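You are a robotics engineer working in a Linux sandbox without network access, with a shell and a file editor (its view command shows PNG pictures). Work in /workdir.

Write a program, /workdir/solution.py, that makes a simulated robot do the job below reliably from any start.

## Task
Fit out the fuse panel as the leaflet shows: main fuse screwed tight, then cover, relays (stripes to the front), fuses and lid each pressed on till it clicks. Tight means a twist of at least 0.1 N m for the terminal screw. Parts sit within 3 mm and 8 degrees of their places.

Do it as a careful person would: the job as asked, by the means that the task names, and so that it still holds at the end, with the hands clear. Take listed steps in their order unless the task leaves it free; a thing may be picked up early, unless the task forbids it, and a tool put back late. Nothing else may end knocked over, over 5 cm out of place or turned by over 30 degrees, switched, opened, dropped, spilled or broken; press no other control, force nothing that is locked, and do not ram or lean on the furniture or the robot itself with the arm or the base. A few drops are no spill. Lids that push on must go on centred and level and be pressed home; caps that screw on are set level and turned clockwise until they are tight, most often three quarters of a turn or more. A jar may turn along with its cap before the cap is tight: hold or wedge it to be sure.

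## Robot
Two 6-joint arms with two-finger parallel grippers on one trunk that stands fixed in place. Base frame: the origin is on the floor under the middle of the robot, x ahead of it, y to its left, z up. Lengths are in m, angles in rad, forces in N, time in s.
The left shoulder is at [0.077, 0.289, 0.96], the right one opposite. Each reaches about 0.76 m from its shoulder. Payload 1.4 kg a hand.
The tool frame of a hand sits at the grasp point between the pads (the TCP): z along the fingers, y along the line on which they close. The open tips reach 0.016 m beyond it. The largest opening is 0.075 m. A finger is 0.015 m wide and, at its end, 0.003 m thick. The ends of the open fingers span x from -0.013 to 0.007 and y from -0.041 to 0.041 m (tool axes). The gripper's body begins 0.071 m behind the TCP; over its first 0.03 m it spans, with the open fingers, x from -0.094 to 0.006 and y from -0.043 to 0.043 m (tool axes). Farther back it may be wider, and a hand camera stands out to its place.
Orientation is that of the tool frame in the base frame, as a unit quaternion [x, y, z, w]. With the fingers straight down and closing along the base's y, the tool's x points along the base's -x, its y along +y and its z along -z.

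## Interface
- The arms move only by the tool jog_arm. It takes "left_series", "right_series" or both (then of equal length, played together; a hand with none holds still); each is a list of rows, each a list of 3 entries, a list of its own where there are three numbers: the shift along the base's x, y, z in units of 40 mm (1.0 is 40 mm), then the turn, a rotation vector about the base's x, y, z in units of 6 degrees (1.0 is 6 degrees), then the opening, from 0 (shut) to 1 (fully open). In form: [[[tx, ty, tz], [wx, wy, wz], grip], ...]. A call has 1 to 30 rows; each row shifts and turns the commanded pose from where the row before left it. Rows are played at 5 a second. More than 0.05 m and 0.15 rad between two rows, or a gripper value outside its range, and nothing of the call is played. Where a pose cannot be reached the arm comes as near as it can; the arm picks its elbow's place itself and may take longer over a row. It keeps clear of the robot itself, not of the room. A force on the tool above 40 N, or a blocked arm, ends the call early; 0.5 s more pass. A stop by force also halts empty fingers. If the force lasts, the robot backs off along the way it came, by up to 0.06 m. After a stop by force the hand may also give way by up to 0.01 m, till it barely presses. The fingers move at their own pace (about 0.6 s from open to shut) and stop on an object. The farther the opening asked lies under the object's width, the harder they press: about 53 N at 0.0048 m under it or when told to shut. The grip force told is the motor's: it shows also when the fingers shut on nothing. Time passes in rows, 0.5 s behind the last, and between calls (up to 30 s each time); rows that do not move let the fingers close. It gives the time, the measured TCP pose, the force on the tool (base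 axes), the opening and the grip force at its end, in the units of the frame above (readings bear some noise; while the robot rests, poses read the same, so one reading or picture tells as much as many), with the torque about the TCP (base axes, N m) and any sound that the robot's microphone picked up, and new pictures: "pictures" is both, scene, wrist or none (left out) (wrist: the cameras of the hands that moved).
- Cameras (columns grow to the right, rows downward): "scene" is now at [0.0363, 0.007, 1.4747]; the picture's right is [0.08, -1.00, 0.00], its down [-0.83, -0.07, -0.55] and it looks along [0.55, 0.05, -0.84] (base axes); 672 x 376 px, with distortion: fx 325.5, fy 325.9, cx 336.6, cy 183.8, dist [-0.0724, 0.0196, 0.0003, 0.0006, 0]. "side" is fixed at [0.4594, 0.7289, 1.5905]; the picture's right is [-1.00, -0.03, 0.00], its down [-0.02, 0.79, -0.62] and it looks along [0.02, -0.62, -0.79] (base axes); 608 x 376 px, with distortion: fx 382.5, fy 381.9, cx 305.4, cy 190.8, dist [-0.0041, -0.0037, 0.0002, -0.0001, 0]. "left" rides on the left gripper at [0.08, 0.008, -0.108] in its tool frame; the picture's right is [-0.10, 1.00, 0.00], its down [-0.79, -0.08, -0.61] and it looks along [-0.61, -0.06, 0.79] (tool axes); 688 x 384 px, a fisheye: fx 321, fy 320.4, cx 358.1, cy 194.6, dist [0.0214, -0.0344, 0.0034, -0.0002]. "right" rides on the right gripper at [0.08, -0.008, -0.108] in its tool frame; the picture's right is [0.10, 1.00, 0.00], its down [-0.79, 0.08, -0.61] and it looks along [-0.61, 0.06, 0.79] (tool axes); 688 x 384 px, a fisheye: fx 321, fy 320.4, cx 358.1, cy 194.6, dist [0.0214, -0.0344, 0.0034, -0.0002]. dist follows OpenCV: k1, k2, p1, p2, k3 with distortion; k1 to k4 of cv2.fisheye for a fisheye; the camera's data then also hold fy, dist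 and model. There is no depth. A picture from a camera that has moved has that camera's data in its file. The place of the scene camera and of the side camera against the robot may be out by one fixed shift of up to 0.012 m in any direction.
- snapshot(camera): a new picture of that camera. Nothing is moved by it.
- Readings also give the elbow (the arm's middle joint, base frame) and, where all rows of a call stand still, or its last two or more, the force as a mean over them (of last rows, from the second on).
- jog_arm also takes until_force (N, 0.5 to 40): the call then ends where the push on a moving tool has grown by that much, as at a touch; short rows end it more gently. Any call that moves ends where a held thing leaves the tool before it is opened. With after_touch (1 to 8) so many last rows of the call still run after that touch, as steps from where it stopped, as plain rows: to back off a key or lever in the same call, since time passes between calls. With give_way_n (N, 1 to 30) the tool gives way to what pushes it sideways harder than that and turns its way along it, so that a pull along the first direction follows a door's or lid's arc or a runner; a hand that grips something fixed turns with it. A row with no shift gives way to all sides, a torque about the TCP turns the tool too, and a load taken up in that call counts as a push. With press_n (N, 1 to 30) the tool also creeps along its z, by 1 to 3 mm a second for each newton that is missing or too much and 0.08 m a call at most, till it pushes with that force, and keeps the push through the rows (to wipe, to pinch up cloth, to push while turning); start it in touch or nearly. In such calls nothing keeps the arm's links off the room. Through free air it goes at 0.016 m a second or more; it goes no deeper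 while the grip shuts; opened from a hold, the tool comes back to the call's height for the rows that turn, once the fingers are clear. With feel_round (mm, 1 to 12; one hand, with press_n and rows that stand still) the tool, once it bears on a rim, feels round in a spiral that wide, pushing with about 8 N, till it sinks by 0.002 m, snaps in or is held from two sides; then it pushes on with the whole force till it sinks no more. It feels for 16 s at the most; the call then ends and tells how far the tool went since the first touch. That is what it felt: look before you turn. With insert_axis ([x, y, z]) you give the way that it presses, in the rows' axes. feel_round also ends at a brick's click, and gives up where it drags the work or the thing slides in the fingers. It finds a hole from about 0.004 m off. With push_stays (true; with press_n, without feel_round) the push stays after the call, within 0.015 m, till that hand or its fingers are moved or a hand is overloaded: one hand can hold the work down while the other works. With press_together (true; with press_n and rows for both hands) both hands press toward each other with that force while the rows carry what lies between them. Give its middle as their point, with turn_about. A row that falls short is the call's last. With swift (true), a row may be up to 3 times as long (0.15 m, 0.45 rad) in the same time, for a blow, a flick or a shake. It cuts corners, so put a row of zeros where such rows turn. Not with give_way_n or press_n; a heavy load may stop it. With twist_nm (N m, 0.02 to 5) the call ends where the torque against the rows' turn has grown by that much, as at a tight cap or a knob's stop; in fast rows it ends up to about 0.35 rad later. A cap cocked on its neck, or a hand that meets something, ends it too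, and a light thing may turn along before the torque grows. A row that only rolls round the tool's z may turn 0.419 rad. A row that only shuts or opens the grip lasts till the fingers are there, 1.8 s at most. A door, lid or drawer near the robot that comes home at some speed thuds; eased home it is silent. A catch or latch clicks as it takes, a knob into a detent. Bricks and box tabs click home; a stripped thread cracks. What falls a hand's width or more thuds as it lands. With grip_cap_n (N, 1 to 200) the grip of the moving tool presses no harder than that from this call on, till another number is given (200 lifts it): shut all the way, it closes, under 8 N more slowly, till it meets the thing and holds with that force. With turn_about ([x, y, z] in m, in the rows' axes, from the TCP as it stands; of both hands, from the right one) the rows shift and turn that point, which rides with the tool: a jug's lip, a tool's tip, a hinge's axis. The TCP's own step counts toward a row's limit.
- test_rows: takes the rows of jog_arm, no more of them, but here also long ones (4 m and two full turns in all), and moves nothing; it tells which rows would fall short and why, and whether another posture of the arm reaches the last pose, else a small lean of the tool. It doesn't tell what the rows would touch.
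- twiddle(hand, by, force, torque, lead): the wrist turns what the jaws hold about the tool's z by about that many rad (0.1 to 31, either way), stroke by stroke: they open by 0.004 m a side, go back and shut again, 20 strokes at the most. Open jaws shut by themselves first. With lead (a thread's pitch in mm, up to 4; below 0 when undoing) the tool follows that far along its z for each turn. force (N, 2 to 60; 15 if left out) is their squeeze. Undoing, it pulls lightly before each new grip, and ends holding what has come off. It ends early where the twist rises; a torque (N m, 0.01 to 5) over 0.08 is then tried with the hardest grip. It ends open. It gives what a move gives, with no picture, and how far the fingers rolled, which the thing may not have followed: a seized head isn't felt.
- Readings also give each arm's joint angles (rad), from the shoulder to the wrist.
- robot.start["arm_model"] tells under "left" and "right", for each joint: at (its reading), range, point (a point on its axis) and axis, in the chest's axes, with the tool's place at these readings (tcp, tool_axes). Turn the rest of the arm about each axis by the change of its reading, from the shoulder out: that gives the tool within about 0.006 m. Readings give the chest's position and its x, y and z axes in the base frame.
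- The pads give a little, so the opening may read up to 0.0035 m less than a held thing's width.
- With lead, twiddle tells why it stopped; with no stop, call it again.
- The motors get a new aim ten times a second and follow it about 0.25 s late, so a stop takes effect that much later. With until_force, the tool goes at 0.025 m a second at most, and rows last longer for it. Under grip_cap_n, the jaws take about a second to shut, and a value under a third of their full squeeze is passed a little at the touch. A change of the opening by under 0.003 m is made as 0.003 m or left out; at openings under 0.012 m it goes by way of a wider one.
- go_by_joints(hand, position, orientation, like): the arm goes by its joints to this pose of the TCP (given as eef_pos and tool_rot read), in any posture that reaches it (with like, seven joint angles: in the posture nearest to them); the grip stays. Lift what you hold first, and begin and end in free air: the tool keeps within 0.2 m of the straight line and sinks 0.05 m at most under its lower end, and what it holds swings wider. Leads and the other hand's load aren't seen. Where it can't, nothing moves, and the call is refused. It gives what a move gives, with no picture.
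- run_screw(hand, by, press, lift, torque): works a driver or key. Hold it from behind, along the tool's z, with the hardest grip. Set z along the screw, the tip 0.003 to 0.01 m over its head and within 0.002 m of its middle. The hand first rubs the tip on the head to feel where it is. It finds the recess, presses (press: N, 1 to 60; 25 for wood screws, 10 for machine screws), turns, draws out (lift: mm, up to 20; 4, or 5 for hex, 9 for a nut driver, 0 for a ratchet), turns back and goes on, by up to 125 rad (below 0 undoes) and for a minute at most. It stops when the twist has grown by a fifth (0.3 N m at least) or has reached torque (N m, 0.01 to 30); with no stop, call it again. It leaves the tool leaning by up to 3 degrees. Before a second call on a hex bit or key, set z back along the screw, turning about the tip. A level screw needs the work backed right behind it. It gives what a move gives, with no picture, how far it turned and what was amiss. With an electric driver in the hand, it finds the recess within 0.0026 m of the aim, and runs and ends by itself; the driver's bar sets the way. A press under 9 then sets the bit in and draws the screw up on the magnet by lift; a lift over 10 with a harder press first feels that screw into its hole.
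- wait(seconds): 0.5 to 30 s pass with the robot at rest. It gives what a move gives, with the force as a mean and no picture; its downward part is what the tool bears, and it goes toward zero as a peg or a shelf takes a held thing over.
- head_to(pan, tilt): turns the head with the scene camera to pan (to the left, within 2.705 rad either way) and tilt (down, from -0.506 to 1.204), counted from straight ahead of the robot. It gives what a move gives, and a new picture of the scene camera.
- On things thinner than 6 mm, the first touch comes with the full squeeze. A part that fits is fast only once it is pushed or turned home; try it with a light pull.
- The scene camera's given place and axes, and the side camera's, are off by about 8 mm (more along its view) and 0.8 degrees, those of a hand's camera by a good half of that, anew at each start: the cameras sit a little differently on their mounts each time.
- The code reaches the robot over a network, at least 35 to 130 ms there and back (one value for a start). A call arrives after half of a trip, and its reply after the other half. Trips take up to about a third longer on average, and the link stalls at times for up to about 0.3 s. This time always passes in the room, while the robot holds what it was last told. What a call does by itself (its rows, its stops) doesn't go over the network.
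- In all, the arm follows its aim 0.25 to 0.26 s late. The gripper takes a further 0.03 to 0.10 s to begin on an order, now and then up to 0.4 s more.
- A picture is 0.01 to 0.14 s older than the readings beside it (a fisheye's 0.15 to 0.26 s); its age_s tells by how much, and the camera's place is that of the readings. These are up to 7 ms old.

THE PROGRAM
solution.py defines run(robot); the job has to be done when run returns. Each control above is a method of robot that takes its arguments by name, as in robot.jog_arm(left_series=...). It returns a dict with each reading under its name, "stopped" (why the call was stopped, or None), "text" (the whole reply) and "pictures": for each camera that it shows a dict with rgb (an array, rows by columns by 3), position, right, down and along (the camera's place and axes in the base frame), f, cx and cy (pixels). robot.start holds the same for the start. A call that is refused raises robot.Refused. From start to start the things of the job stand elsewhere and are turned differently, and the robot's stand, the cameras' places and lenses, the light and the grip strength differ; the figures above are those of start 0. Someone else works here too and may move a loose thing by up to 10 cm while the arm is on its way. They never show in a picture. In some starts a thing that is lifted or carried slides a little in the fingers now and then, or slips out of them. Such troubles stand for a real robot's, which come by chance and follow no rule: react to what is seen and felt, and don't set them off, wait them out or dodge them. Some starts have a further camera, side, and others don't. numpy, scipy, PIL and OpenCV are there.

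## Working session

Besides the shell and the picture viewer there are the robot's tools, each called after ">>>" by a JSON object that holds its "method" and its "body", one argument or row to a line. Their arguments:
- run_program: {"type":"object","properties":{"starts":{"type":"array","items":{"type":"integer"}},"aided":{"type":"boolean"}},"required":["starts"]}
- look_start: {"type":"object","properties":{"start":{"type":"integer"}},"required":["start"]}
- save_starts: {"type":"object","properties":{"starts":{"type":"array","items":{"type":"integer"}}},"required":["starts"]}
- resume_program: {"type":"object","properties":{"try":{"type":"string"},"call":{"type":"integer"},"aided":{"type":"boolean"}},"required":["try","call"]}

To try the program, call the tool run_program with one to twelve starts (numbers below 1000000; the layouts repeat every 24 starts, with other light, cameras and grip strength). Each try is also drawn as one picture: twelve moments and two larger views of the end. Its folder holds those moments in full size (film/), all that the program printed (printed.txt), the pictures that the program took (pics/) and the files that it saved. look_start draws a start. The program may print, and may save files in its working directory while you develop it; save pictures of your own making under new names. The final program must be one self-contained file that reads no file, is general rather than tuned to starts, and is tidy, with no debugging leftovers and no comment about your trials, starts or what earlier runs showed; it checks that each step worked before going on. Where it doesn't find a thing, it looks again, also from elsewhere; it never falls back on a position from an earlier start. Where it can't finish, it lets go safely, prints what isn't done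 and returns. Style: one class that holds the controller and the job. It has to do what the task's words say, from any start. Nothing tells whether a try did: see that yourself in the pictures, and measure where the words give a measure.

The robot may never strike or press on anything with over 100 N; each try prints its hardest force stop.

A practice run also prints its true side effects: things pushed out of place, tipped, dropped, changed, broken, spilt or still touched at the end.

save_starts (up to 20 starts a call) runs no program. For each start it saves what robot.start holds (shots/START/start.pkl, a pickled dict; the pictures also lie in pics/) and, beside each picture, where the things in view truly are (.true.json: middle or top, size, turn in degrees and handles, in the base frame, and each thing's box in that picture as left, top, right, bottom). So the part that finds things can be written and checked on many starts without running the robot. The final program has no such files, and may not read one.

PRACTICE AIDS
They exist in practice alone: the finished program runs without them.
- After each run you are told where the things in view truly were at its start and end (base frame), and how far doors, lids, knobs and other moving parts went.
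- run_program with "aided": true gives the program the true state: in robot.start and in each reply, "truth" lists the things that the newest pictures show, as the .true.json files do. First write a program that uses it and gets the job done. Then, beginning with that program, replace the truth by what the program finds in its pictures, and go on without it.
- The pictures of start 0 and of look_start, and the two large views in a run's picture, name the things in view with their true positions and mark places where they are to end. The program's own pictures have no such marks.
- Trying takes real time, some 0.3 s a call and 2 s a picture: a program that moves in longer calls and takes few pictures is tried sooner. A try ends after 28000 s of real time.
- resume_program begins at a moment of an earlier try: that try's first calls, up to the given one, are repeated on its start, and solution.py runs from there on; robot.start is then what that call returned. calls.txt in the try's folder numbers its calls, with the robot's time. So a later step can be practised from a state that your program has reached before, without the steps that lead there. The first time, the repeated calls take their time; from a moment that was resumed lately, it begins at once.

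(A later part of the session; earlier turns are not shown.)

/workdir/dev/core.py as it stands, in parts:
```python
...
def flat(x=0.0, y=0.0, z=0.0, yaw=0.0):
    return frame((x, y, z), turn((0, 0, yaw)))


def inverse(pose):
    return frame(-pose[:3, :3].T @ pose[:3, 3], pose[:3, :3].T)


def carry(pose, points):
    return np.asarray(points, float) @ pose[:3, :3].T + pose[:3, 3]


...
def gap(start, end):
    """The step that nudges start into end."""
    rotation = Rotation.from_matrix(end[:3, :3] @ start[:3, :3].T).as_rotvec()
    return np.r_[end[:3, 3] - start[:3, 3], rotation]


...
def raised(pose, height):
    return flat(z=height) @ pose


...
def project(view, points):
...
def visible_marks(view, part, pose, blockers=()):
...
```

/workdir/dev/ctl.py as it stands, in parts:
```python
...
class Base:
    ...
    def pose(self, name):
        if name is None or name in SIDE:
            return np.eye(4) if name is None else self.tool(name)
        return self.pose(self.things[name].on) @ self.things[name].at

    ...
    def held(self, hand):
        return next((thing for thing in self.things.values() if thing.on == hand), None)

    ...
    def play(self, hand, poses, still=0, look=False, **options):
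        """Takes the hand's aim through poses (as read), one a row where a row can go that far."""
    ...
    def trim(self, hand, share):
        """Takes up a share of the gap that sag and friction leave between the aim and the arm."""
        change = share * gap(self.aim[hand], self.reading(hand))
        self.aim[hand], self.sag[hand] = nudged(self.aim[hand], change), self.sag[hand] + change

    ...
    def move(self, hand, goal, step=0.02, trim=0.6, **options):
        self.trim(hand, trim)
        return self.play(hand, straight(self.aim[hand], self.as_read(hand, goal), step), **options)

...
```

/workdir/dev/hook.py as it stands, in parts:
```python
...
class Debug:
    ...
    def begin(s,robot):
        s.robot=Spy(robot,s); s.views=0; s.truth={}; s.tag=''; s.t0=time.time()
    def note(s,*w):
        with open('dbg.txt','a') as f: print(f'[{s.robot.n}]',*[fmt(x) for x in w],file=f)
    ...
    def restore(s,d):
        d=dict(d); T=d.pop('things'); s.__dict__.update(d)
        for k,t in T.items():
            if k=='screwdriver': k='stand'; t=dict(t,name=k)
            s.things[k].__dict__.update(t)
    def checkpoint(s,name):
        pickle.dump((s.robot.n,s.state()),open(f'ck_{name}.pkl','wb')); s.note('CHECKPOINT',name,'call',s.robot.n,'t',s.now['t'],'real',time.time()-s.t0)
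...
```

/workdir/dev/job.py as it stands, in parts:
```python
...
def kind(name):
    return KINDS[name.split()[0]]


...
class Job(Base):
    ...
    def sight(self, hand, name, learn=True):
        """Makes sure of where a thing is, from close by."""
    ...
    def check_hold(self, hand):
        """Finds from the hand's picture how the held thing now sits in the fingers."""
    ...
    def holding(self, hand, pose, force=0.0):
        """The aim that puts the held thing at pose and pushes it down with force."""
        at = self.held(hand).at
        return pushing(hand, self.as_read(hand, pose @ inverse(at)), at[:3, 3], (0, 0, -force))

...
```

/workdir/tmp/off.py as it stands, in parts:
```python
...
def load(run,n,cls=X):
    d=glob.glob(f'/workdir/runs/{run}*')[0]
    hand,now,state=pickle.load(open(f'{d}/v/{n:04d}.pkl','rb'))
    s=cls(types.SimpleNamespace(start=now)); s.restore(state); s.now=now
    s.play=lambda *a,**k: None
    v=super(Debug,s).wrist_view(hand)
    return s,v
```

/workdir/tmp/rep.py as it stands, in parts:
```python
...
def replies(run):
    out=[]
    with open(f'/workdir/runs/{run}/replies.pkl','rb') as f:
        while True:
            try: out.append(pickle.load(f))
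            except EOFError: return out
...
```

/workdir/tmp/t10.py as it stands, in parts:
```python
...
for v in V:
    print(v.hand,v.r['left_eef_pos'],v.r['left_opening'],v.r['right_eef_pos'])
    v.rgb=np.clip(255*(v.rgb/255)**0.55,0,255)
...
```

```bash
cd /workdir; cat dev/models.py dev/hook.py tmp/crop.py tmp/off.py last.sh tmp/dry.py
```

```text
from core import *


# ---------------------------------------------------------------- the things of the job (sizes in mm)
PLATE = TABLE + 30 * MM


def panel_model():
    marks = [patch_marks(box((x + dx - 4.1, x + dx + 4.1), (y - 0.9, y + 0.9), 0))
             for y in (112, 81, 50, 19) for x in (24, -24) for dx in (8.2, -8.2)]
    marks += [patch_marks(box((x + dx - a, x + dx + a), (y + dy - b, y + dy + b), 0))
              for y in (-24, -70) for x in (24, -24)
              for dx, dy, a, b in ((7.9, 0, 0.9, 3.3), (-8, 0, 3.3, 0.9), (0, 8.4, 3.3, 0.9), (0, -8.4, 3.3, 0.9))]
    posts = [box(x, (-123.8, -102.1), (0, 14.3)) for x in ((15.9, 36.8), (-36.8, -15.9))]
    rims = [box(sorted(side * np.array(x)), y, (14.4, 17)) for side in (1, -1) for x, y in
            (((15.9, 36.8), (-123.8, -121.4)), ((15.9, 36.8), (-104.5, -102.1)), ((34.4, 36.8), (-123.8, -102.1)))]
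    spots = painted("grey", box(100, (-98, 132), 0), (4, 9, 1), 2) + painted("dark", box(115, 279, (-9, -9)), (2, 9, 1))
    spots += painted("dark", box(90, 279, (-9, -9)), (4, 2, 1))
    spots += [spot for post in posts for spot in painted("yellow", post, (2, 2, 2), 0.5, 4 * MM)]
    return model([box(117.4, 281.2, (-28.1, -8.4)), *posts], marks + [patch_marks(box(104, 268, 0), -1)],
                 [box(104, 268, (-8.4, 0)), *rims], spots)


def rack_model(length):
    top = box(99.5, length - 10, (12, 26))
    return model([box(109.3, length, (0, 12)), top],
                 spots=painted("wood", top, (2, 6, 1), 1, 2 * MM) + painted("wood", top, (5, 2, 1), 1, 2 * MM))


def fuse_model(colour):
    body = box(27.2, 7.6, (0, 19.8))
    return model([body, box(28.8, 8.7, (19.8, 21.8))], plain=[box(24.4, 1, (-12.5, 0))],
                 spots=painted(colour, box(27.2, 7.6, (1, 21.8)), (3, 2, 2), 0.5))


def relay_model(colour):
    body = box(27.5, 27.5, (1.3, 26))
    return model([body], [patch_marks(box((-11.8, -7.4), 23.2, (26, 26)))], [box(22, 18, (-11, 1.3))],
                 painted(colour, box((-6, 13), 26, (26, 26)), (3, 3, 1)))


def main_fuse_model():
    body = box(27.8, 18.6, (-3.8, 10.5))
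    return model([body, box((13.9, 34), 16.2, (0, 1)), box((-34, -13.9), 16.2, (0, 1))],
                 [ring_marks(x, 0, 1, 3.3, 0) for x in (25.5, -25.5)], spots=painted("purple", body, (4, 3, 2), 2))


def tray_model():
    board = box(89.6, (-80, 29.5), (0, 12))
    rests = [box(x, 27.4, (12, 20)) for x in ((16.1, 23.7), (-23.7, -16.1))]
    return model([board, box(79.2, (-71.9, -44.1), (12, 17.8)), *rests],
                 spots=painted("wood", board, (2, 6, 1), 1, 2 * MM) + painted("wood", board, (5, 2, 1), 1, 2 * MM))


def screw_model():
    return model(plain=[box(9, 9, (0, 4.5)), box(5, 5, (-11.5, 0))])


def cover_model():
    body = box(81, 28.8, (0, 29.3))
    return model([body], spots=painted("red", body, (6, 3, 2)))


def lid_model():
    handle = box(12.3, 69.4, (46.3, 63.9))
    spots = painted("slate", box(12.3, 69.4, (60, 60)), (2, 6, 1), 2) + painted("tint", box(0, 110, (60, 60)), (1, 2, 1))
    spots += painted("tint", box(90, 240, (46, 46)), (4, 6, 1)) + painted("table", box(170, 330, (25, 25)), (2, 5, 1))
    return model([handle], [box_marks(box(111, 275, (0, 46.3)))], spots=spots, shell=[box(111, 275, (0, 46.3))])


def stand_model():
    return model([box(47.8, 47.8, (0, 38.7))], spots=painted("dark", box(36, 36, (5, 36)), (3, 3, 2)))


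def driver_model():
    handle = round_marks(((43, 23), (45.5, 26.5), (48, 26.5), (51.3, 23.4), (55, 23.9), (59, 26.7), (63.8, 30.1), (68.6, 31.2),
                          (74.4, 31.8), (86.5, 32.2), (89, 30.7), (91.8, 24.6), (94.5, 12)), 2.7)
    shaft = round_marks(((1.5, 3.4), (4, 5.9), (40, 5.9)), 2)
    seams = [np.c_[ring[:, :3], ring[:, 9:], np.tile((0, 0, -1), (len(ring), 1))] for ring in (handle[29, ::2], shaft[9, ::5])]
    cores = [box(24, 24, (63, 91)), box(30, 13, (66, 89)), box(13, 30, (66, 89)), box(18, 18, (43, 63)), box(4.1, 4.1, (4, 43))]
    return model(marks=seams, plain=cores, shell=[box(32, 32, (43, 95)), box(2, 2, (0, 4))],
                 contour=np.vstack([*handle, *shaft])[:, :9], spots=painted("red", box(16, 16, (92, 92)), (3, 3, 1), 2))


def leaflet_model():
    sheet = joined((frame(rotation=turn((0, 22 * DEG, 0))), model(plain=[box((0, 60), 440, (0, 340))])))
    sheet.spots = painted("white", box((5, 5), 410, 0), (1, 12, 1)) + painted("table", box((-12, -12), 410, 0), (1, 12, 1))
    sheet.spots += painted("white", box((20, 70), 415, 0), (3, 2, 1), 0.5) + painted("table", box((0, 50), 480, 0), (3, 2, 1), 0.5)
    return sheet
import sys, os, pickle, time, traceback
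from viz import *
np.set_printoptions(linewidth=220,suppress=True,precision=2,floatmode='fixed')
class Spy:
    def __init__(s,robot,owner): s._r=robot; s.start=robot.start; s.Refused=robot.Refused; s.n=0; s.owner=owner
    def __getattr__(s,k):
        f=getattr(s._r,k)
        def g(**kw):
            r=f(**kw)
            if k!='test_rows': s.n+=1
            s.owner.called(k,kw,r); return r
        return g
def fmt(w):
    if isinstance(w,(float,np.floating)): return f'{w:.2f}' if abs(w)>=0.1 or w==0 else f'{w:.4f}'
    return str(w)
class Debug:
    verbose=True
    def begin(s,robot):
        s.robot=Spy(robot,s); s.views=0; s.truth={}; s.tag=''; s.t0=time.time()
    def note(s,*w):
        with open('dbg.txt','a') as f: print(f'[{s.robot.n}]',*[fmt(x) for x in w],file=f)
    def called(s,k,kw,r):
        extra=[l for l in r['text'].split('\n') if not l.startswith(('left_','right_','chest','head','t:','truth')) and 'joints allow' not in l and l.strip()]
        if extra or r.get('stopped'): s.note('   <<',k,r.get('t'),r.get('stopped') or '',' | '.join(extra)[:400])
        for t in r.get('truth') or []: s.truth[(t['name'],)]=t
        s.last_truth=r.get('truth') or getattr(s,'last_truth',[])
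        with open('replies.pkl','ab') as f: pickle.dump((s.robot.n,k,kw,{a:b for a,b in r.items() if a!='pictures'}),f)
    def wrist_view(s,hand):
        v=super().wrist_view(hand); v.n=s.robot.n
        os.makedirs('v',exist_ok=True)
        pic=dict(s.now['pictures'][hand]); 
        pickle.dump((hand,dict(s.now,pictures={hand:pic}),s.state()),open(f'v/{v.n:04d}.pkl','wb'))
        return v
    def shown(s,view,part,pose,blockers=()):
        if not hasattr(view,'im'): view.im=up(view,2,1.15)
        if len(part.marks): draw(view.im,view,part,pose,2,blockers=blockers)
        os.makedirs('v',exist_ok=True)
        cv2.imwrite(f'v/{getattr(view,"n",s.robot.n):04d}.jpg',(view.im[::-1,::-1] if view.fisheye else view.im)[:,:,::-1],[1,88])
    def state(s):
        d={k:v for k,v in s.__dict__.items() if k not in('robot','now','things','t0')}
        d['things']={k:{a:b for a,b in t.__dict__.items() if a!='model'} for k,t in s.things.items()}
        return d
    def restore(s,d):
        d=dict(d); T=d.pop('things'); s.__dict__.update(d)
        for k,t in T.items():
            if k=='screwdriver': k='stand'; t=dict(t,name=k)
            s.things[k].__dict__.update(t)
    def checkpoint(s,name):
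        pickle.dump((s.robot.n,s.state()),open(f'ck_{name}.pkl','wb')); s.note('CHECKPOINT',name,'call',s.robot.n,'t',s.now['t'],'real',time.time()-s.t0)
    def resume(s,run,name):
        n,d=pickle.load(open(f'/workdir/runs/{run}/ck_{name}.pkl','rb')); d.pop('truth',None); s.restore(d); s.robot.n=n
    def tell(s,*names):
        for t in s.last_truth:
            if any(n in t['name'] for n in names): s.note('   truth',t['name'],t['centre'],'yaw',t['yaw'],'tilt',t['tilt'],t['foot_top_z'])
    def force(s,hand,label=''):
        r=s.now; T=inverse(s.pose('panel'))@s.tool(hand)
        s.note(label,'t',r['t'],'tip',carry(T,[0,0,0.016])*1e3,'F',np.array(r.get(hand+'_mean force',r[hand+'_contact_force'])),'M',np.array(r[hand+'_ft_torque']),'open',r[hand+'_opening']*1e3,r[hand+'_finger_force'])
    def screw_truth(s): return [(t['yaw'],t['foot_top_z'][1]) for t in s.last_truth if 'terminal screw' in t['name'] and t['centre'][2]>0.775]
import sys,cv2,numpy as np,glob
# usage: crop.py run n1 n2 ... [--box x0,y0,x1,y1] [--cols k] [--k zoom]
a=sys.argv[1:]; opt={'--box':'400,130,960,560','--cols':'2','--k':'1'}
for k in list(opt):
    if k in a: i=a.index(k); opt[k]=a[i+1]; del a[i:i+2]
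run=glob.glob(f'/workdir/runs/{a[0]}*')[0]; x0,y0,x1,y1=map(int,opt['--box'].split(',')); c=int(opt['--cols']); k=float(opt['--k'])
ims=[]
for n in a[1:]:
    im=cv2.imread(f'{run}/v/{int(n):04d}.jpg')[y0:y1,x0:x1].copy(); im=cv2.resize(im,None,fx=k,fy=k,interpolation=cv2.INTER_AREA if k<1 else cv2.INTER_CUBIC); cv2.putText(im,n,(4,16),0,0.5,(0,255,255),1,cv2.LINE_AA); ims.append(im)
while len(ims)%c: ims.append(ims[0]*0)
cv2.imwrite('/workdir/tmp/a.png',np.vstack([np.hstack(ims[i:i+c]) for i in range(0,len(ims),c)]))
import sys,glob; sys.path.insert(0,'/workdir/dev')
from job import *
from hook import *
import types
class X(Debug,Job):
    def note(s,*w):
        if s.verbose: print(*[fmt(x) for x in w])
    def shown(s,*a,**k): pass
def load(run,n,cls=X):
    d=glob.glob(f'/workdir/runs/{run}*')[0]
    hand,now,state=pickle.load(open(f'{d}/v/{n:04d}.pkl','rb'))
    s=cls(types.SimpleNamespace(start=now)); s.restore(state); s.now=now
    s.play=lambda *a,**k: None
    v=super(Debug,s).wrist_view(hand)
    return s,v
#!/bin/bash
d=$(ls -d /workdir/runs/* | tail -1); echo $d; cat $d/dbg.txt
from off import *
import sys,time
L=pickle.load(open('layouts.pkl','rb'))
def mean_pose(T,word,z,dyaw=90,off=(0,0)):
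    t=[t for t in T if word(t['name'])]
    return t
def setup(n):
    st=pickle.load(open(f'../shots/{n}/start.pkl','rb')); s=X(SimpleNamespace(start=st)); s.verbose=False
    s.errors={h:np.zeros(18) for h in SIDE}; s.learnt=set(SIDE)
    for k,a in L[n]['at'].items(): s.things['stand' if k=='screwdriver' else k].at=a
    T=L[n]['truth']
    def one(name): return next((t for t in T if t['name']==name),None)
    if n==18: s.things['panel'].at=flat(0.53,0.02,PLATE); s.things['leaflet'].at=flat(0.75,0,TABLE)
    if n==21: s.things['panel'].at=flat(0.465,-0.02,PLATE); s.things['leaflet'].at=flat(0.70,0,TABLE)
    miss=[]
    for name,key in (('cover','terminal cover'),('lid','fuse panel lid'),('stand','stubby screwdriver'),('tray','main fuse')):
        t=one(key)
        if t: s.things[name].at=flat(*t['centre'][:2],TABLE,wrap((t['yaw']+90+(16.7 if name=='stand' else 0))*DEG,np.pi))
        else: miss.append(name)
    return s,miss
if __name__=='__main__':
  for n in map(int,sys.argv[1:]) if len(sys.argv)>1 else range(24):
    s,miss=setup(n); out=[]; t0=time.time()
    def fetch(name,seats):
        seats=[s.pose('panel')@x for x in seats]; p=s.plan(name,s.pose(name),seats); tag=''
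        if not p:
            q=s.plan_stopover(name,seats)
            if q: s.attach(name,None,q.seat); p=s.plan(name,s.pose(name),seats); tag='*'
        out.append(f'{name[0]}{tag}{p.hand[0].upper()}{p.tilt/DEG:.0f}' if p else f'!!{name}({len(list(s.grasps(name,s.pose(name))))})')
        s.attach(name,'panel',p.seat if p else seats[0])
    s.click_in=fetch
    fetch("main fuse", [flat(0, -113 * MM, 14.3 * MM, yaw) for yaw in (0, np.pi)])
    for k,post in enumerate(POSTS): fetch(f'screw {k}',[raised(post, THREAD) @ flat(yaw=yaw * DEG) for yaw in range(0, 360, 15)])
    s.things['stand'].found=True
    s.pick=lambda name,p: out.append(f'D{p.hand[0].upper()}{p.tilt/DEG:.0f}:'+'/'.join(f'{np.ptp(s.stroke_room(p.hand,inverse(p.grasp),post))/DEG:.0f}' for post in POSTS))
    try: s.fetch_driver()
    except Trouble as e: out.append('!!driver')
    for k,(label,f) in enumerate(s.steps()):
        if k>=5: f()
    print(n,' '.join(out),miss,f'{time.time()-t0:.0f}s',flush=True)
```

```bash
cd /workdir; grep -n "" runs/032_start16/dbg.txt | sed -n '/===== 10/,$p' | cut -c1-200 | head -150; python tmp/crop.py 032 130 131 135 139 --cols 2
```

```text
117:[105] ===== 10 fuse 0 179.00 cpu 12.98
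118:[105] CHECKPOINT s10 call 105 t 179.00 real 364.39
119:[105] travel room 32.89 lift 0
120:[106] travel room 96.29 lift 0
121:[107] locate panel 0.78 709 [ 22.17 -22.56   0.43] [-2.79 -0.64  1.19]
122:[107] travel room 55.34 lift 0
123:[108] locate panel 0.70 482 [-0.44  0.30  0.12] [ 0.04 -0.07  0.13]
124:[108] travel room 49.92 lift 0
125:[109] locate panel 0.73 418 [-1.00 -2.12  0.02] [-0.45  0.16 -0.27]
126:[109] travel room 20.75 lift 0
127:[110] locate panel 0.64 464 [-1.02 -1.25  0.80] [-0.06  0.26 -0.09]
128:[110] travel room 36.73 lift 0
129:[111] locate fuse rack 0.76 660 [-3.25  1.74 -1.19] [ 0.12  0.24 -1.58]
130:[111] pick fuse 01 left tilt 15.00 heading -1.55 margin 0.93
131:[111] travel room 23.49 lift 0
132:[112] locate fuse rack 0.70 475 [-0.26  1.33 -0.22] [0.13 0.07 0.18]
133:[113] locate fuse rack 0.69 487 [ 0.30  0.47 -0.09] [ 0.18  0.03 -0.07]
134:[114] hold fuse 01 [-0.52  0.26  0.51] [0.17 0.06 0.23]
135:[115] shut t 208.60 tip [-23.73 323.16   6.84] F [-1.41  0.10  0.73] M [-0.02  0.03 -0.02] open 8.00 53.00
136:[116] travel room 34.24 lift 0.0500
137:[117] locate panel 0.72 425 [-0.14  1.35 -0.91] [-0.06  0.01 -0.01]
138:[117] fit fuse 01 0.57 27 [ 0.16 -0.18  0.13] [-0.07 -0.44  0.00]
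139:[117] off seat [ 0.30 -1.26 33.16] [ 0.10 -0.68  0.23] F [-0.80  0.20  1.30] 213.40
140:[118] locate panel 0.70 378 [0.50 0.57 0.64] [-0.11 -0.07 -0.01]
141:[118] fit fuse 01 0.55 26 [ 0.07 -0.13  0.00] [-0.08 -0.18 -0.02]
142:[118] off seat [-0.22  0.33 16.08] [ 0.18 -0.45  0.35] F [ 0.40 -1.20  0.20] 214.80
143:[119] off seat [ 0.38 -0.21  7.69] [ 0.09  0.13 -0.00] F [-1.50 -1.00  5.10] 216.60
144:[119] off seat [ 0.38 -0.21  7.69] [ 0.09  0.13 -0.00] F [-1.50 -1.00  5.10] 216.60
145:[120] off seat [0.14 0.02 4.10] [ 0.10  0.02 -0.12] F [-2.00  0.80  7.70] 217.80
146:[121]    << jog_arm 219.20  heard: snap
147:[121] off seat [-0.79  0.58 -2.85] [-0.03  0.13 -0.02] F [ 0.50 -1.10 15.60] 219.20
148:[124] ===== 11 fuse 1 221.90 cpu 21.53
149:[124] CHECKPOINT s11 call 124 t 221.90 real 456.79
150:[124] pick fuse 03 left tilt 15.00 heading -1.43 margin 0.94
151:[124] travel room 21.62 lift 0
152:[125] locate fuse rack 0.59 333 [ 0.45 -2.80 -0.38] [ 0.04  0.09 -0.01]
153:[126] locate fuse rack 0.70 432 [-0.28 -0.49 -0.07] [ 0.03  0.08 -0.22]
154:[127] hold fuse 03 [-0.20  0.91 -0.16] [-0.02  0.12 -0.15]
155:[128] shut t 227.50 tip [-26.22 249.10   7.71] F [-0.12 -0.07  0.85] M [0.00 0.05 0.02] open 8.00 53.20
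156:[129] travel room 29.38 lift 0.0500
157:[130] locate panel 0.70 530 [0.47 0.43 0.13] [ 0.06 -0.05  0.01]
158:[130] fit fuse 03 0.60 27 [-0.35 -0.09  0.82] [-0.03  1.28  0.00]
159:[130] off seat [-0.00 -1.83 35.37] [-0.17  1.28 -0.52] F [ 0.60  0.40 -0.30] 232.00
160:[131] locate panel 0.63 442 [ 0.35 -0.05  0.78] [-0.08 -0.08 -0.01]
161:[131] fit fuse 03 0.78 36 [-0.31  0.25 -0.06] [-0.08  0.92 -0.07]
162:[131] off seat [-0.66  0.23 14.86] [-0.31  1.07  0.09] F [ 0.50  0.60 -0.50] 233.50
163:[132] off seat [-0.54  0.80 11.03] [0.42 0.26 0.06] F [-0.90  1.00 15.40] 235.30
164:[134] off seat [-0.01  1.85 11.23] [ 0.53 -0.10  0.07] F [-2.60  1.00 11.70] 241.30
165:[135] locate panel 0.65 445 [-0.31 -0.96  0.05] [-0.09  0.01 -0.13]
166:[135] fit fuse 03 0.78 36 [-0.08 -0.02  0.03] [-0.10  0.23 -0.05]
167:[135] off seat [ 1.51  1.31 14.10] [ 0.25 -0.15  0.00] F [-1.70  0.90  1.70] 242.30
168:[136] off seat [ 0.18  0.05 10.83] [ 0.36 -0.17  0.13] F [-2.10  1.20 16.80] 244.10
169:[138] off seat [ 0.90  0.93 10.83] [ 0.36 -0.27  0.13] F [-2.50  0.60 18.80] 250.10
170:[139] locate panel 0.63 432 [-0.59 -1.05 -0.43] [-0.06  0.01 -0.07]
171:[139] fit fuse 03 0.78 36 [-0.14 -0.03 -0.09] [-0.08  0.39 -0.03]
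172:[139] off seat [ 1.18  0.53 13.03] [ 0.14 -0.02  0.05] F [-0.60  0.20  6.50] 251.00
173:[140] off seat [ 0.44  0.50 10.92] [ 0.05 -0.14 -0.08] F [-1.70  0.50 18.50] 252.90
174:[142] off seat [ 0.96  1.38 10.91] [ 0.03 -0.25  0.03] F [-1.00  0.70 19.10] 258.90
175:[143] locate panel 0.62 425 [-1.01 -1.22 -0.76] [-0.05  0.08 -0.09]
176:[143] fit fuse 03 0.76 35 [0.02 0.01 0.02] [-0.10 -0.01 -0.05]
177:[143] off seat [ 1.09  0.51 13.01] [-0.05 -0.45 -0.11] F [-0.60  1.00  8.90] 259.90
178:[144] off seat [ 0.68 -0.07 10.61] [ 0.19  0.13 -0.19] F [-1.60  1.30 22.00] 261.70
179:[146] off seat [ 0.96  0.61 10.71] [ 0.20  0.14 -0.30] F [-2.20  1.10 22.40] 267.70
180:[146] Traceback (most recent call last):
181:  File "solution.py", line 16, in run
182:    f()
183:    ~^^
184:  File "/workdir/dev/job.py", line 474, in <lambda>
185:    yield f"fuse {k}", lambda: self.click_in(self.next_of("fuse", colour), [flat(x * MM, y * MM, 0, yaw) for yaw in (0, np.pi)])
186:                               ~~~~~~~~~~~~~^^^^^^^^^^^^^^^^^^^^^^^^^^^^^^^^^^^^^^^^^^^^^^^^^^^^^^^^^^^^^^^^^^^^^^^^^^^^^^^^^^^^
187:  File "/workdir/dev/job.py", line 311, in click_in
188:    place = self.enter(hand, "panel", seat)
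189:  File "/workdir/dev/job.py", line 258, in enter
190:    raise Trouble(f"the {name} does not go into its place")
191:ctl.Trouble: the fuse 03 does not go into its place
192:
```

View /workdir/tmp/a.png

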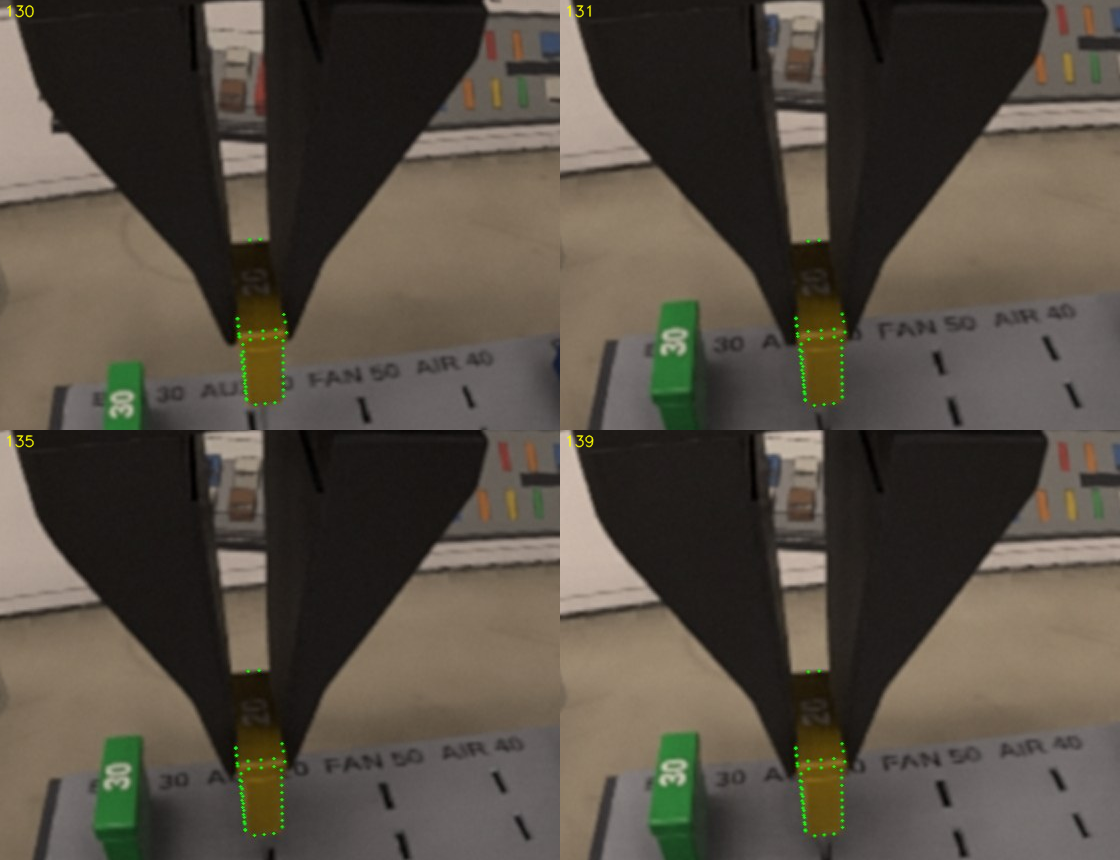

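```bash
cd /workdir; cat dev/viz.py; cat > tmp/z1.py <<'E'
from off import *
ims=[]
for n in (118,131,143):
    s,v=load('032',n)
    hand=v.hand; th=s.held(hand)
    P=s.pose(th.name)
    c=project(v,carry(P,[[0,0,0.012]]))[0]
    x0,y0=int(c[0])-25,int(c[1])-60
    k=7
    raw=np.clip(v.rgb[y0:y0+120,x0:x0+50]*2.0,0,255).astype(np.uint8)
    im=cv2.resize(raw,None,fx=k,fy=k,interpolation=cv2.INTER_CUBIC)
    im2=im.copy()
    m=visible_marks(v,th.model,P)
    for p in project(v,carry(P,m[:,:3])):
        cv2.circle(im2,(int((p[0]-x0+0.5)*k),int((p[1]-y0+0.5)*k)),2,(0,255,0),-1)
    ims+= [im[::-1,::-1],im2[::-1,::-1]] if n!=143 else []
    print(n,gap(np.eye(4),th.at)*1e3, carry(inverse(P),v.pose[:3,3])*1e3)
cv2.imwrite('a.png',np.hstack(ims)[:,:,::-1])
E
cd tmp; python z1.py
```

```text
from core import *
import pickle, json
def up(view,k=2.0,gain=1.2):
    return np.ascontiguousarray(np.clip(cv2.resize(view.rgb,None,fx=k,fy=k,interpolation=cv2.INTER_CUBIC)*gain,0,255).astype(np.uint8))
def draw(im,view,part,pose,k=2.0,col=(0,255,0),blockers=()):
    m=visible_marks(view,part,pose,blockers)
    for u in project(view,carry(pose,m[:,:3])):
        cv2.circle(im,tuple(int(round(v*16)) for v in (u+.5)*k-.5),int(16*min(1.5,max(1,k/3.5))),col,-1,cv2.LINE_AA,4)
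    return im
def zoom(view,point,half=60,k=4,parts=(),gain=1.2,halfy=None):
    im=up(view,k,gain)
    for a in parts: draw(im,view,a[0],a[1],k,*a[2:])
    u=(project(view,np.array(point,float))*k).astype(int); h=int(half*k); hy=int((halfy or half)*k)
    u=np.clip(u,0,np.array(im.shape[1::-1]))
    im=cv2.copyMakeBorder(im,hy,hy,h,h,0)[u[1]:u[1]+2*hy,u[0]:u[0]+2*h]
    return np.ascontiguousarray(im[::-1,::-1] if view.fisheye else im)
def sheet(ims,cols,path='tmp/a.png',labels=None):
    ims=[np.ascontiguousarray(i) for i in ims]
    if labels:
        for im,l in zip(ims,labels): cv2.putText(im,str(l),(4,16),0,0.5,(255,255,0),1,cv2.LINE_AA)
    while len(ims)%cols: ims.append(ims[0]*0)
    cv2.imwrite(path,np.vstack([np.hstack(ims[i:i+cols]) for i in range(0,len(ims),cols)])[:,:,::-1])
def ortho(view,pose,z,size,res):
    a=np.arange(size[0]/2,-size[0]/2,-res); b=np.arange(size[1]/2,-size[1]/2,-res)
    A,B=np.meshgrid(a,b,indexing='ij')
    return sample(view.rgb,project(view,carry(pose,np.stack([A,B,A*0+z],-1))))
def grid(im,size,res,step=0.005):
    im=np.ascontiguousarray(np.clip(im,0,255).astype(np.uint8))
    for a in np.arange(-0.2,0.2001,step):
        for b in np.arange(-0.2,0.2001,step):
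            big=abs(a/step/4-round(a/step/4))<.01 and abs(b/step/4-round(b/step/4))<.01
            cv2.circle(im,(int(round((size[1]/2-b)/res)),int(round((size[0]/2-a)/res))),2 if big else 0,(255,0,0) if abs(a)+abs(b)<1e-6 else (0,255,255),-1)
    return im
118 [    4.27    -0.18    26.37    -0.24 -2888.60    -1.71] [-96.07   6.47 106.29]
131 [    4.23    -0.09    26.25    -0.18 -2859.56    -0.67] [-99.12   6.45 103.33]
143 [    4.76     0.12    26.22     2.51 -2832.52    -7.61] [-101.37    5.53  100.77]
```

View /workdir/tmp/a.png

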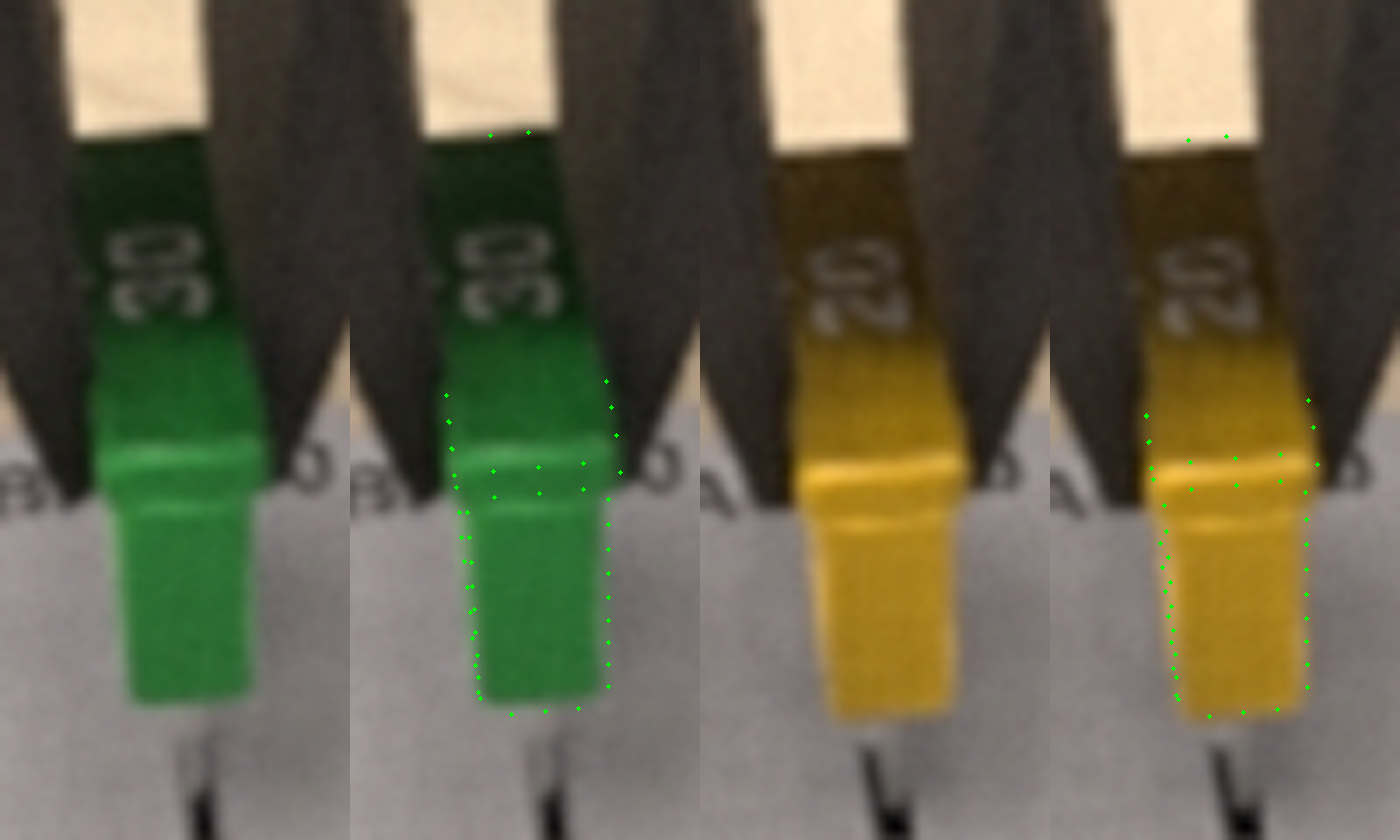

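```bash
cd /workdir/tmp; cat rep.py; cat > z2.py <<'E'
from rep import *
import numpy as np
R=replies('032')
for n,k,kw,r in R:
    if 116<=n<=146:
        T=r.get('truth') or []
        sel=[t for t in T if 'fuse' in t['name'] and abs(t['centre'][0]-0.49)<0.01 and 0.07<t['centre'][1]<0.14]
        print(n,r['left_eef_pos'],r['left_contact_force'],[(t['name'][:14],t['centre'],t['yaw'],t['tilt'],t['foot_top_z']) for t in sel])
T=[r for n,k,kw,r in R if n==131][0]['truth']
print([t for t in T if t['name']=='fuse panel'])
print([t['name'] for t in T])
E
python z2.py
```

```text
import sys; sys.path.insert(0,'/workdir/dev')
from hook import *
def replies(run):
    out=[]
    with open(f'/workdir/runs/{run}/replies.pkl','rb') as f:
        while True:
            try: out.append(pickle.load(f))
            except EOFError: return out
def rd(r,h): return frame(r[f"{h}_eef_pos"], Rotation.from_quat(r[f"{h}_tool_rot"]).as_matrix())Traceback (most recent call last):
  File "/workdir/tmp/z2.py", line 3, in <module>
    R=replies('032')
  File "/workdir/tmp/rep.py", line 5, in replies
    with open(f'/workdir/runs/{run}/replies.pkl','rb') as f:
         ~~~~^^^^^^^^^^^^^^^^^^^^^^^^^^^^^^^^^^^^^^^^^
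FileNotFoundError: [Errno 2] No such file or directory: '/workdir/runs/032/replies.pkl'
```

```bash
cd /workdir/tmp; sed -i "s#with open(f'/workdir/runs/{run}/replies.pkl','rb')#with open(__import__('glob').glob(f'/workdir/runs/{run}*')[0]+'/replies.pkl','rb')#" rep.py; python z2.py | cut -c1-330
```

```text
116 [0.4396, 0.3345, 0.8109] [0.8, -0.6, -1.7] []
117 [0.487, 0.1171, 0.8311] [-0.8, 0.2, 1.3] [('green fuse', [0.489, 0.121, 0.808], -90.0, 1, [0.791, 0.825])]
118 [0.487, 0.1186, 0.8148] [0.4, -1.2, 0.2] [('green fuse', [0.489, 0.123, 0.791], -90.0, 0, [0.774, 0.809])]
119 [0.4878, 0.1181, 0.8063] [-1.5, -1.0, 5.1] [('green fuse', [0.489, 0.122, 0.784], -90.0, 1, [0.766, 0.801])]
120 [0.4875, 0.1183, 0.8027] [-2.0, 0.8, 7.7] [('green fuse', [0.489, 0.122, 0.781], -90.0, 0, [0.763, 0.798])]
121 [0.4866, 0.1189, 0.7957] [0.5, -1.1, 15.6] [('green fuse', [0.489, 0.122, 0.775], -90.0, 0, [0.757, 0.792])]
122 [0.4879, 0.1187, 0.7984] [-4.0, -0.3, -1.6] [('green fuse', [0.489, 0.122, 0.775], -90.0, 1, [0.757, 0.792])]
123 [0.4877, 0.1192, 0.7981] [0.1, -0.4, 0.0] [('green fuse', [0.489, 0.122, 0.775], -90.0, 1, [0.757, 0.792])]
124 [0.487, 0.1186, 0.8177] [-0.5, -1.4, -0.6] [('green fuse', [0.489, 0.122, 0.775], -90.0, 1, [0.757, 0.792])]
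125 [0.4372, 0.2615, 0.829] [1.3, -0.5, -0.5] [('green fuse', [0.489, 0.122, 0.775], -90.0, 1, [0.757, 0.792])]
126 [0.4375, 0.2581, 0.8117] [0.0, 0.4, 0.6] [('green fuse', [0.489, 0.122, 0.775], -90.0, 1, [0.757, 0.792])]
127 [0.4368, 0.2587, 0.7941] [0.5, -0.5, 0.2] [('green fuse', [0.489, 0.122, 0.775], -90.0, 1, [0.757, 0.792])]
128 [0.4371, 0.2586, 0.794] [1.2, 0.6, 1.0] [('green fuse', [0.489, 0.122, 0.775], -90.0, 1, [0.757, 0.792])]
129 [0.4363, 0.2591, 0.8108] [0.3, 0.2, -1.7] [('green fuse', [0.489, 0.122, 0.775], -90.0, 1, [0.757, 0.792])]
130 [0.4867, 0.0847, 0.8343] [0.6, 0.4, -0.3] [('green fuse', [0.489, 0.122, 0.775], -90.0, 1, [0.757, 0.792]), ('yellow fuse', [0.489, 0.089, 0.81], -91.0, 0, [0.792, 0.827])]
131 [0.4858, 0.086, 0.8144] [0.5, 0.6, -0.5] [('green fuse', [0.489, 0.122, 0.775], -90.0, 1, [0.757, 0.792]), ('yellow fuse', [0.489, 0.091, 0.789], -90.0, 1, [0.772, 0.807])]
132 [0.4855, 0.0861, 0.8105] [-0.9, 1.0, 15.4] [('green fuse', [0.489, 0.122, 0.775], -90.0, 1, [0.757, 0.792]), ('yellow fuse', [0.49, 0.093, 0.788], -90.0, 2, [0.77, 0.806])]
133 [0.4858, 0.0867, 0.8114] [0.9, -1.1, 11.0] [('green fuse', [0.489, 0.122, 0.775], -90.0, 1, [0.757, 0.792]), ('yellow fuse', [0.49, 0.092, 0.788], -90.0, 3, [0.77, 0.806])]
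134 [0.4859, 0.0871, 0.8107] [-2.6, 1.0, 11.7] [('green fuse', [0.489, 0.122, 0.775], -90.0, 1, [0.757, 0.792]), ('yellow fuse', [0.49, 0.092, 0.788], -90.0, 3, [0.77, 0.806])]
135 [0.487, 0.0857, 0.813] [-1.7, 0.9, 1.7] [('green fuse', [0.489, 0.122, 0.775], -90.0, 1, [0.757, 0.792]), ('yellow fuse', [0.491, 0.092, 0.788], -90.0, 3, [0.77, 0.806])]
136 [0.4856, 0.0843, 0.8097] [-2.1, 1.2, 16.8] [('green fuse', [0.489, 0.122, 0.775], -90.0, 1, [0.757, 0.792]), ('yellow fuse', [0.491, 0.091, 0.788], -90.0, 3, [0.77, 0.806])]
137 [0.4864, 0.0855, 0.8102] [-0.4, -0.3, 14.3] [('green fuse', [0.489, 0.122, 0.775], -90.0, 1, [0.757, 0.792]), ('yellow fuse', [0.491, 0.091, 0.788], -90.0, 3, [0.769, 0.806])]
138 [0.4863, 0.0852, 0.8097] [-2.5, 0.6, 18.8] [('green fuse', [0.489, 0.122, 0.775], -90.0, 1, [0.757, 0.792]), ('yellow fuse', [0.491, 0.091, 0.788], -90.0, 3, [0.77, 0.806])]
139 [0.4863, 0.0847, 0.8116] [-0.6, 0.2, 6.5] [('green fuse', [0.489, 0.122, 0.775], -90.0, 1, [0.757, 0.792]), ('yellow fuse', [0.491, 0.091, 0.788], -90.0, 3, [0.77, 0.806])]
140 [0.4855, 0.0847, 0.8095] [-1.7, 0.5, 18.5] [('green fuse', [0.489, 0.122, 0.775], -90.0, 1, [0.757, 0.792]), ('yellow fuse', [0.491, 0.091, 0.788], -90.0, 3, [0.769, 0.806])]
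141 [0.4861, 0.0856, 0.8098] [-1.5, 1.3, 17.7] [('green fuse', [0.489, 0.122, 0.775], -90.0, 1, [0.757, 0.792]), ('yellow fuse', [0.491, 0.091, 0.788], -90.0, 3, [0.769, 0.806])]
142 [0.486, 0.0856, 0.8095] [-1.0, 0.7, 19.1] [('green fuse', [0.489, 0.122, 0.775], -90.0, 1, [0.757, 0.792]), ('yellow fuse', [0.491, 0.091, 0.788], -90.0, 3, [0.769, 0.806])]
143 [0.4856, 0.0844, 0.8112] [-0.6, 1.0, 8.9] [('green fuse', [0.489, 0.122, 0.775], -90.0, 1, [0.757, 0.792]), ('yellow fuse', [0.491, 0.091, 0.788], -90.0, 3, [0.769, 0.806])]
144 [0.4854, 0.0837, 0.8087] [-1.6, 1.3, 22.0] [('green fuse', [0.489, 0.122, 0.775], -90.0, 1, [0.757, 0.792]), ('yellow fuse', [0.491, 0.091, 0.788], -90.0, 3, [0.769, 0.806])]
145 [0.4856, 0.0842, 0.8094] [-0.2, 1.2, 18.7] [('green fuse', [0.489, 0.122, 0.775], -90.0, 1, [0.757, 0.792]), ('yellow fuse', [0.491, 0.091, 0.788], -90.0, 3, [0.769, 0.806])]
146 [0.4857, 0.0844, 0.8088] [-2.2, 1.1, 22.4] [('green fuse', [0.489, 0.122, 0.775], -90.0, 1, [0.757, 0.792]), ('yellow fuse', [0.491, 0.091, 0.788], -90.0, 3, [0.769, 0.806])]
[]
['main fuse', 'green fuse', 'yellow fuse', 'red fuse', 'orange fuse', 'blue fuse', 'orange fuse', 'yellow fuse', 'green fuse', 'blue relay', 'white relay', 'white relay', 'brown relay', 'terminal screw', 'terminal screw', 'terminal cover']
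```

```bash
cd /workdir; cat > solution.py <<'E'
import sys; sys.path.insert(0,'/workdir/dev')
from job import *
from hook import *
class X(Debug,Job): pass
def run(robot):
    s=X(robot); s.begin(robot)
    hand,now,state=pickle.load(open('/workdir/runs/032_start16/v/0131.pkl','rb')); state.pop('truth',None); s.restore(state); s.robot.n=131
    try:
        s.sight(hand,'panel'); s.check_hold(hand)
        name=s.held(hand).name; size=kind(name)
        seat=flat(0.024,0.081,0,0)
        place=s.pose('panel')@seat
        def tr(): 
            t=[t for t in s.last_truth if t['name']=='yellow fuse' and t['centre'][1]<0.12][0]; return t['centre'],t['tilt'],t['foot_top_z'][0]
        def off(): return gap(np.eye(4), inverse(place) @ s.pose(name))[:3]/MM
        for dx,dy in ((0,0),(1,0),(-1,0),(0,1),(0,-1),(2,0),(-2,0),(0,0.5),(0,-0.5),(0,2),(0,-2),(0,0)):
            p=place@flat(dx*MM,dy*MM)
            s.move(hand,raised(p,0.022)@inverse(s.things[name].at),0.01,trim=0)
            s.move(hand,raised(p,0.016)@inverse(s.things[name].at),0.003,trim=0.6,look=True)
            s.sight(hand,'panel'); s.check_hold(hand); a=off(); ta=tr()
            s.trim(hand,0.6)
            s.play(hand,[s.holding(hand,raised(p,h*MM)) for h in (14.5,13.5,12.5,11.5,10.5)]); b=off(); fb=s.now['left_contact_force']
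            s.play(hand,[s.holding(hand,raised(p,h*MM)) for h in (9,7.5)])
            s.note('TRIAL',dx,dy,'hover',a,ta,'touch',b,fb,'end',off(),s.now['left_contact_force'],tr())
        s.move(hand,raised(place,0.022)@inverse(s.things[name].at),0.01,trim=0)
        s.checkpoint('x')
    except Exception: s.note(traceback.format_exc())
E
```

```text
(no output)
```

>>> {"method": "resume_program", "body": {
  "try": "032_start16",
  "call": 131,
  "aided": true
}}

```text
start 16: the program ran to its end; ended at 295 s after 49 calls; force stops 0; side effects: fuse is still touched; picture: runs/033_start16/film.png
truly, at the start (base frame, m): main fuse middle [0.581, -0.187, 0.763], turned -81.0 degrees; green fuse middle [0.44, 0.332, 0.771], turned -91.0 degrees; yellow fuse middle [0.393, 0.369, 0.771], turned -91.0 degrees; red fuse middle [0.391, 0.261, 0.771], turned -91.0 degrees; orange fuse middle [0.439, 0.296, 0.771], turned -91.0 degrees; blue fuse middle [0.392, 0.333, 0.771], turned -91.0 degrees; orange fuse middle [0.441, 0.368, 0.771], turned -91.0 degrees; yellow fuse middle [0.439, 0.26, 0.771], turned -91.0 degrees; green fuse middle [0.391, 0.297, 0.771], turned -91.0 degrees; blue relay middle [0.372, -0.259, 0.773], turned -172.0 degrees; white relay middle [0.312, -0.206, 0.773], turned -82.0 degrees; white relay middle [0.363, -0.199, 0.773], turned -82.0 degrees; brown relay middle [0.32, -0.266, 0.773], turned 8.0 degrees; terminal screw middle [0.611, -0.241, 0.76], turned -81.0 degrees; terminal cover middle [0.571, -0.374, 0.755], turned 52.0 degrees; fuse panel lid middle [0.555, 0.327, 0.772], turned -95.0 degrees
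truly, at the end (base frame, m): main fuse middle [0.465, -0.103, 0.787], turned -90.0 degrees; green fuse middle [0.489, 0.122, 0.775], turned -90.0 degrees; yellow fuse middle [0.393, 0.369, 0.771], turned -91.0 degrees; red fuse middle [0.391, 0.261, 0.771], turned -91.0 degrees; orange fuse middle [0.439, 0.296, 0.771], turned -91.0 degrees; blue fuse middle [0.392, 0.333, 0.771], turned -91.0 degrees; orange fuse middle [0.441, 0.368, 0.771], turned -91.0 degrees; yellow fuse middle [0.49, 0.09, 0.794], turned -90.0 degrees; green fuse middle [0.391, 0.297, 0.771], turned -91.0 degrees; blue relay middle [0.489, -0.014, 0.778], turned -91.0 degrees; white relay middle [0.441, -0.014, 0.778], turned -90.0 degrees; white relay middle [0.489, -0.06, 0.778], turned -90.0 degrees; brown relay middle [0.441, -0.06, 0.778], turned -90.0 degrees; terminal screw middle [0.568, -0.248, 0.76], turned -81.0 degrees; terminal screw middle [0.611, -0.241, 0.76], turned -81.0 degrees; terminal cover middle [0.465, -0.103, 0.785], turned 90.0 degrees
```

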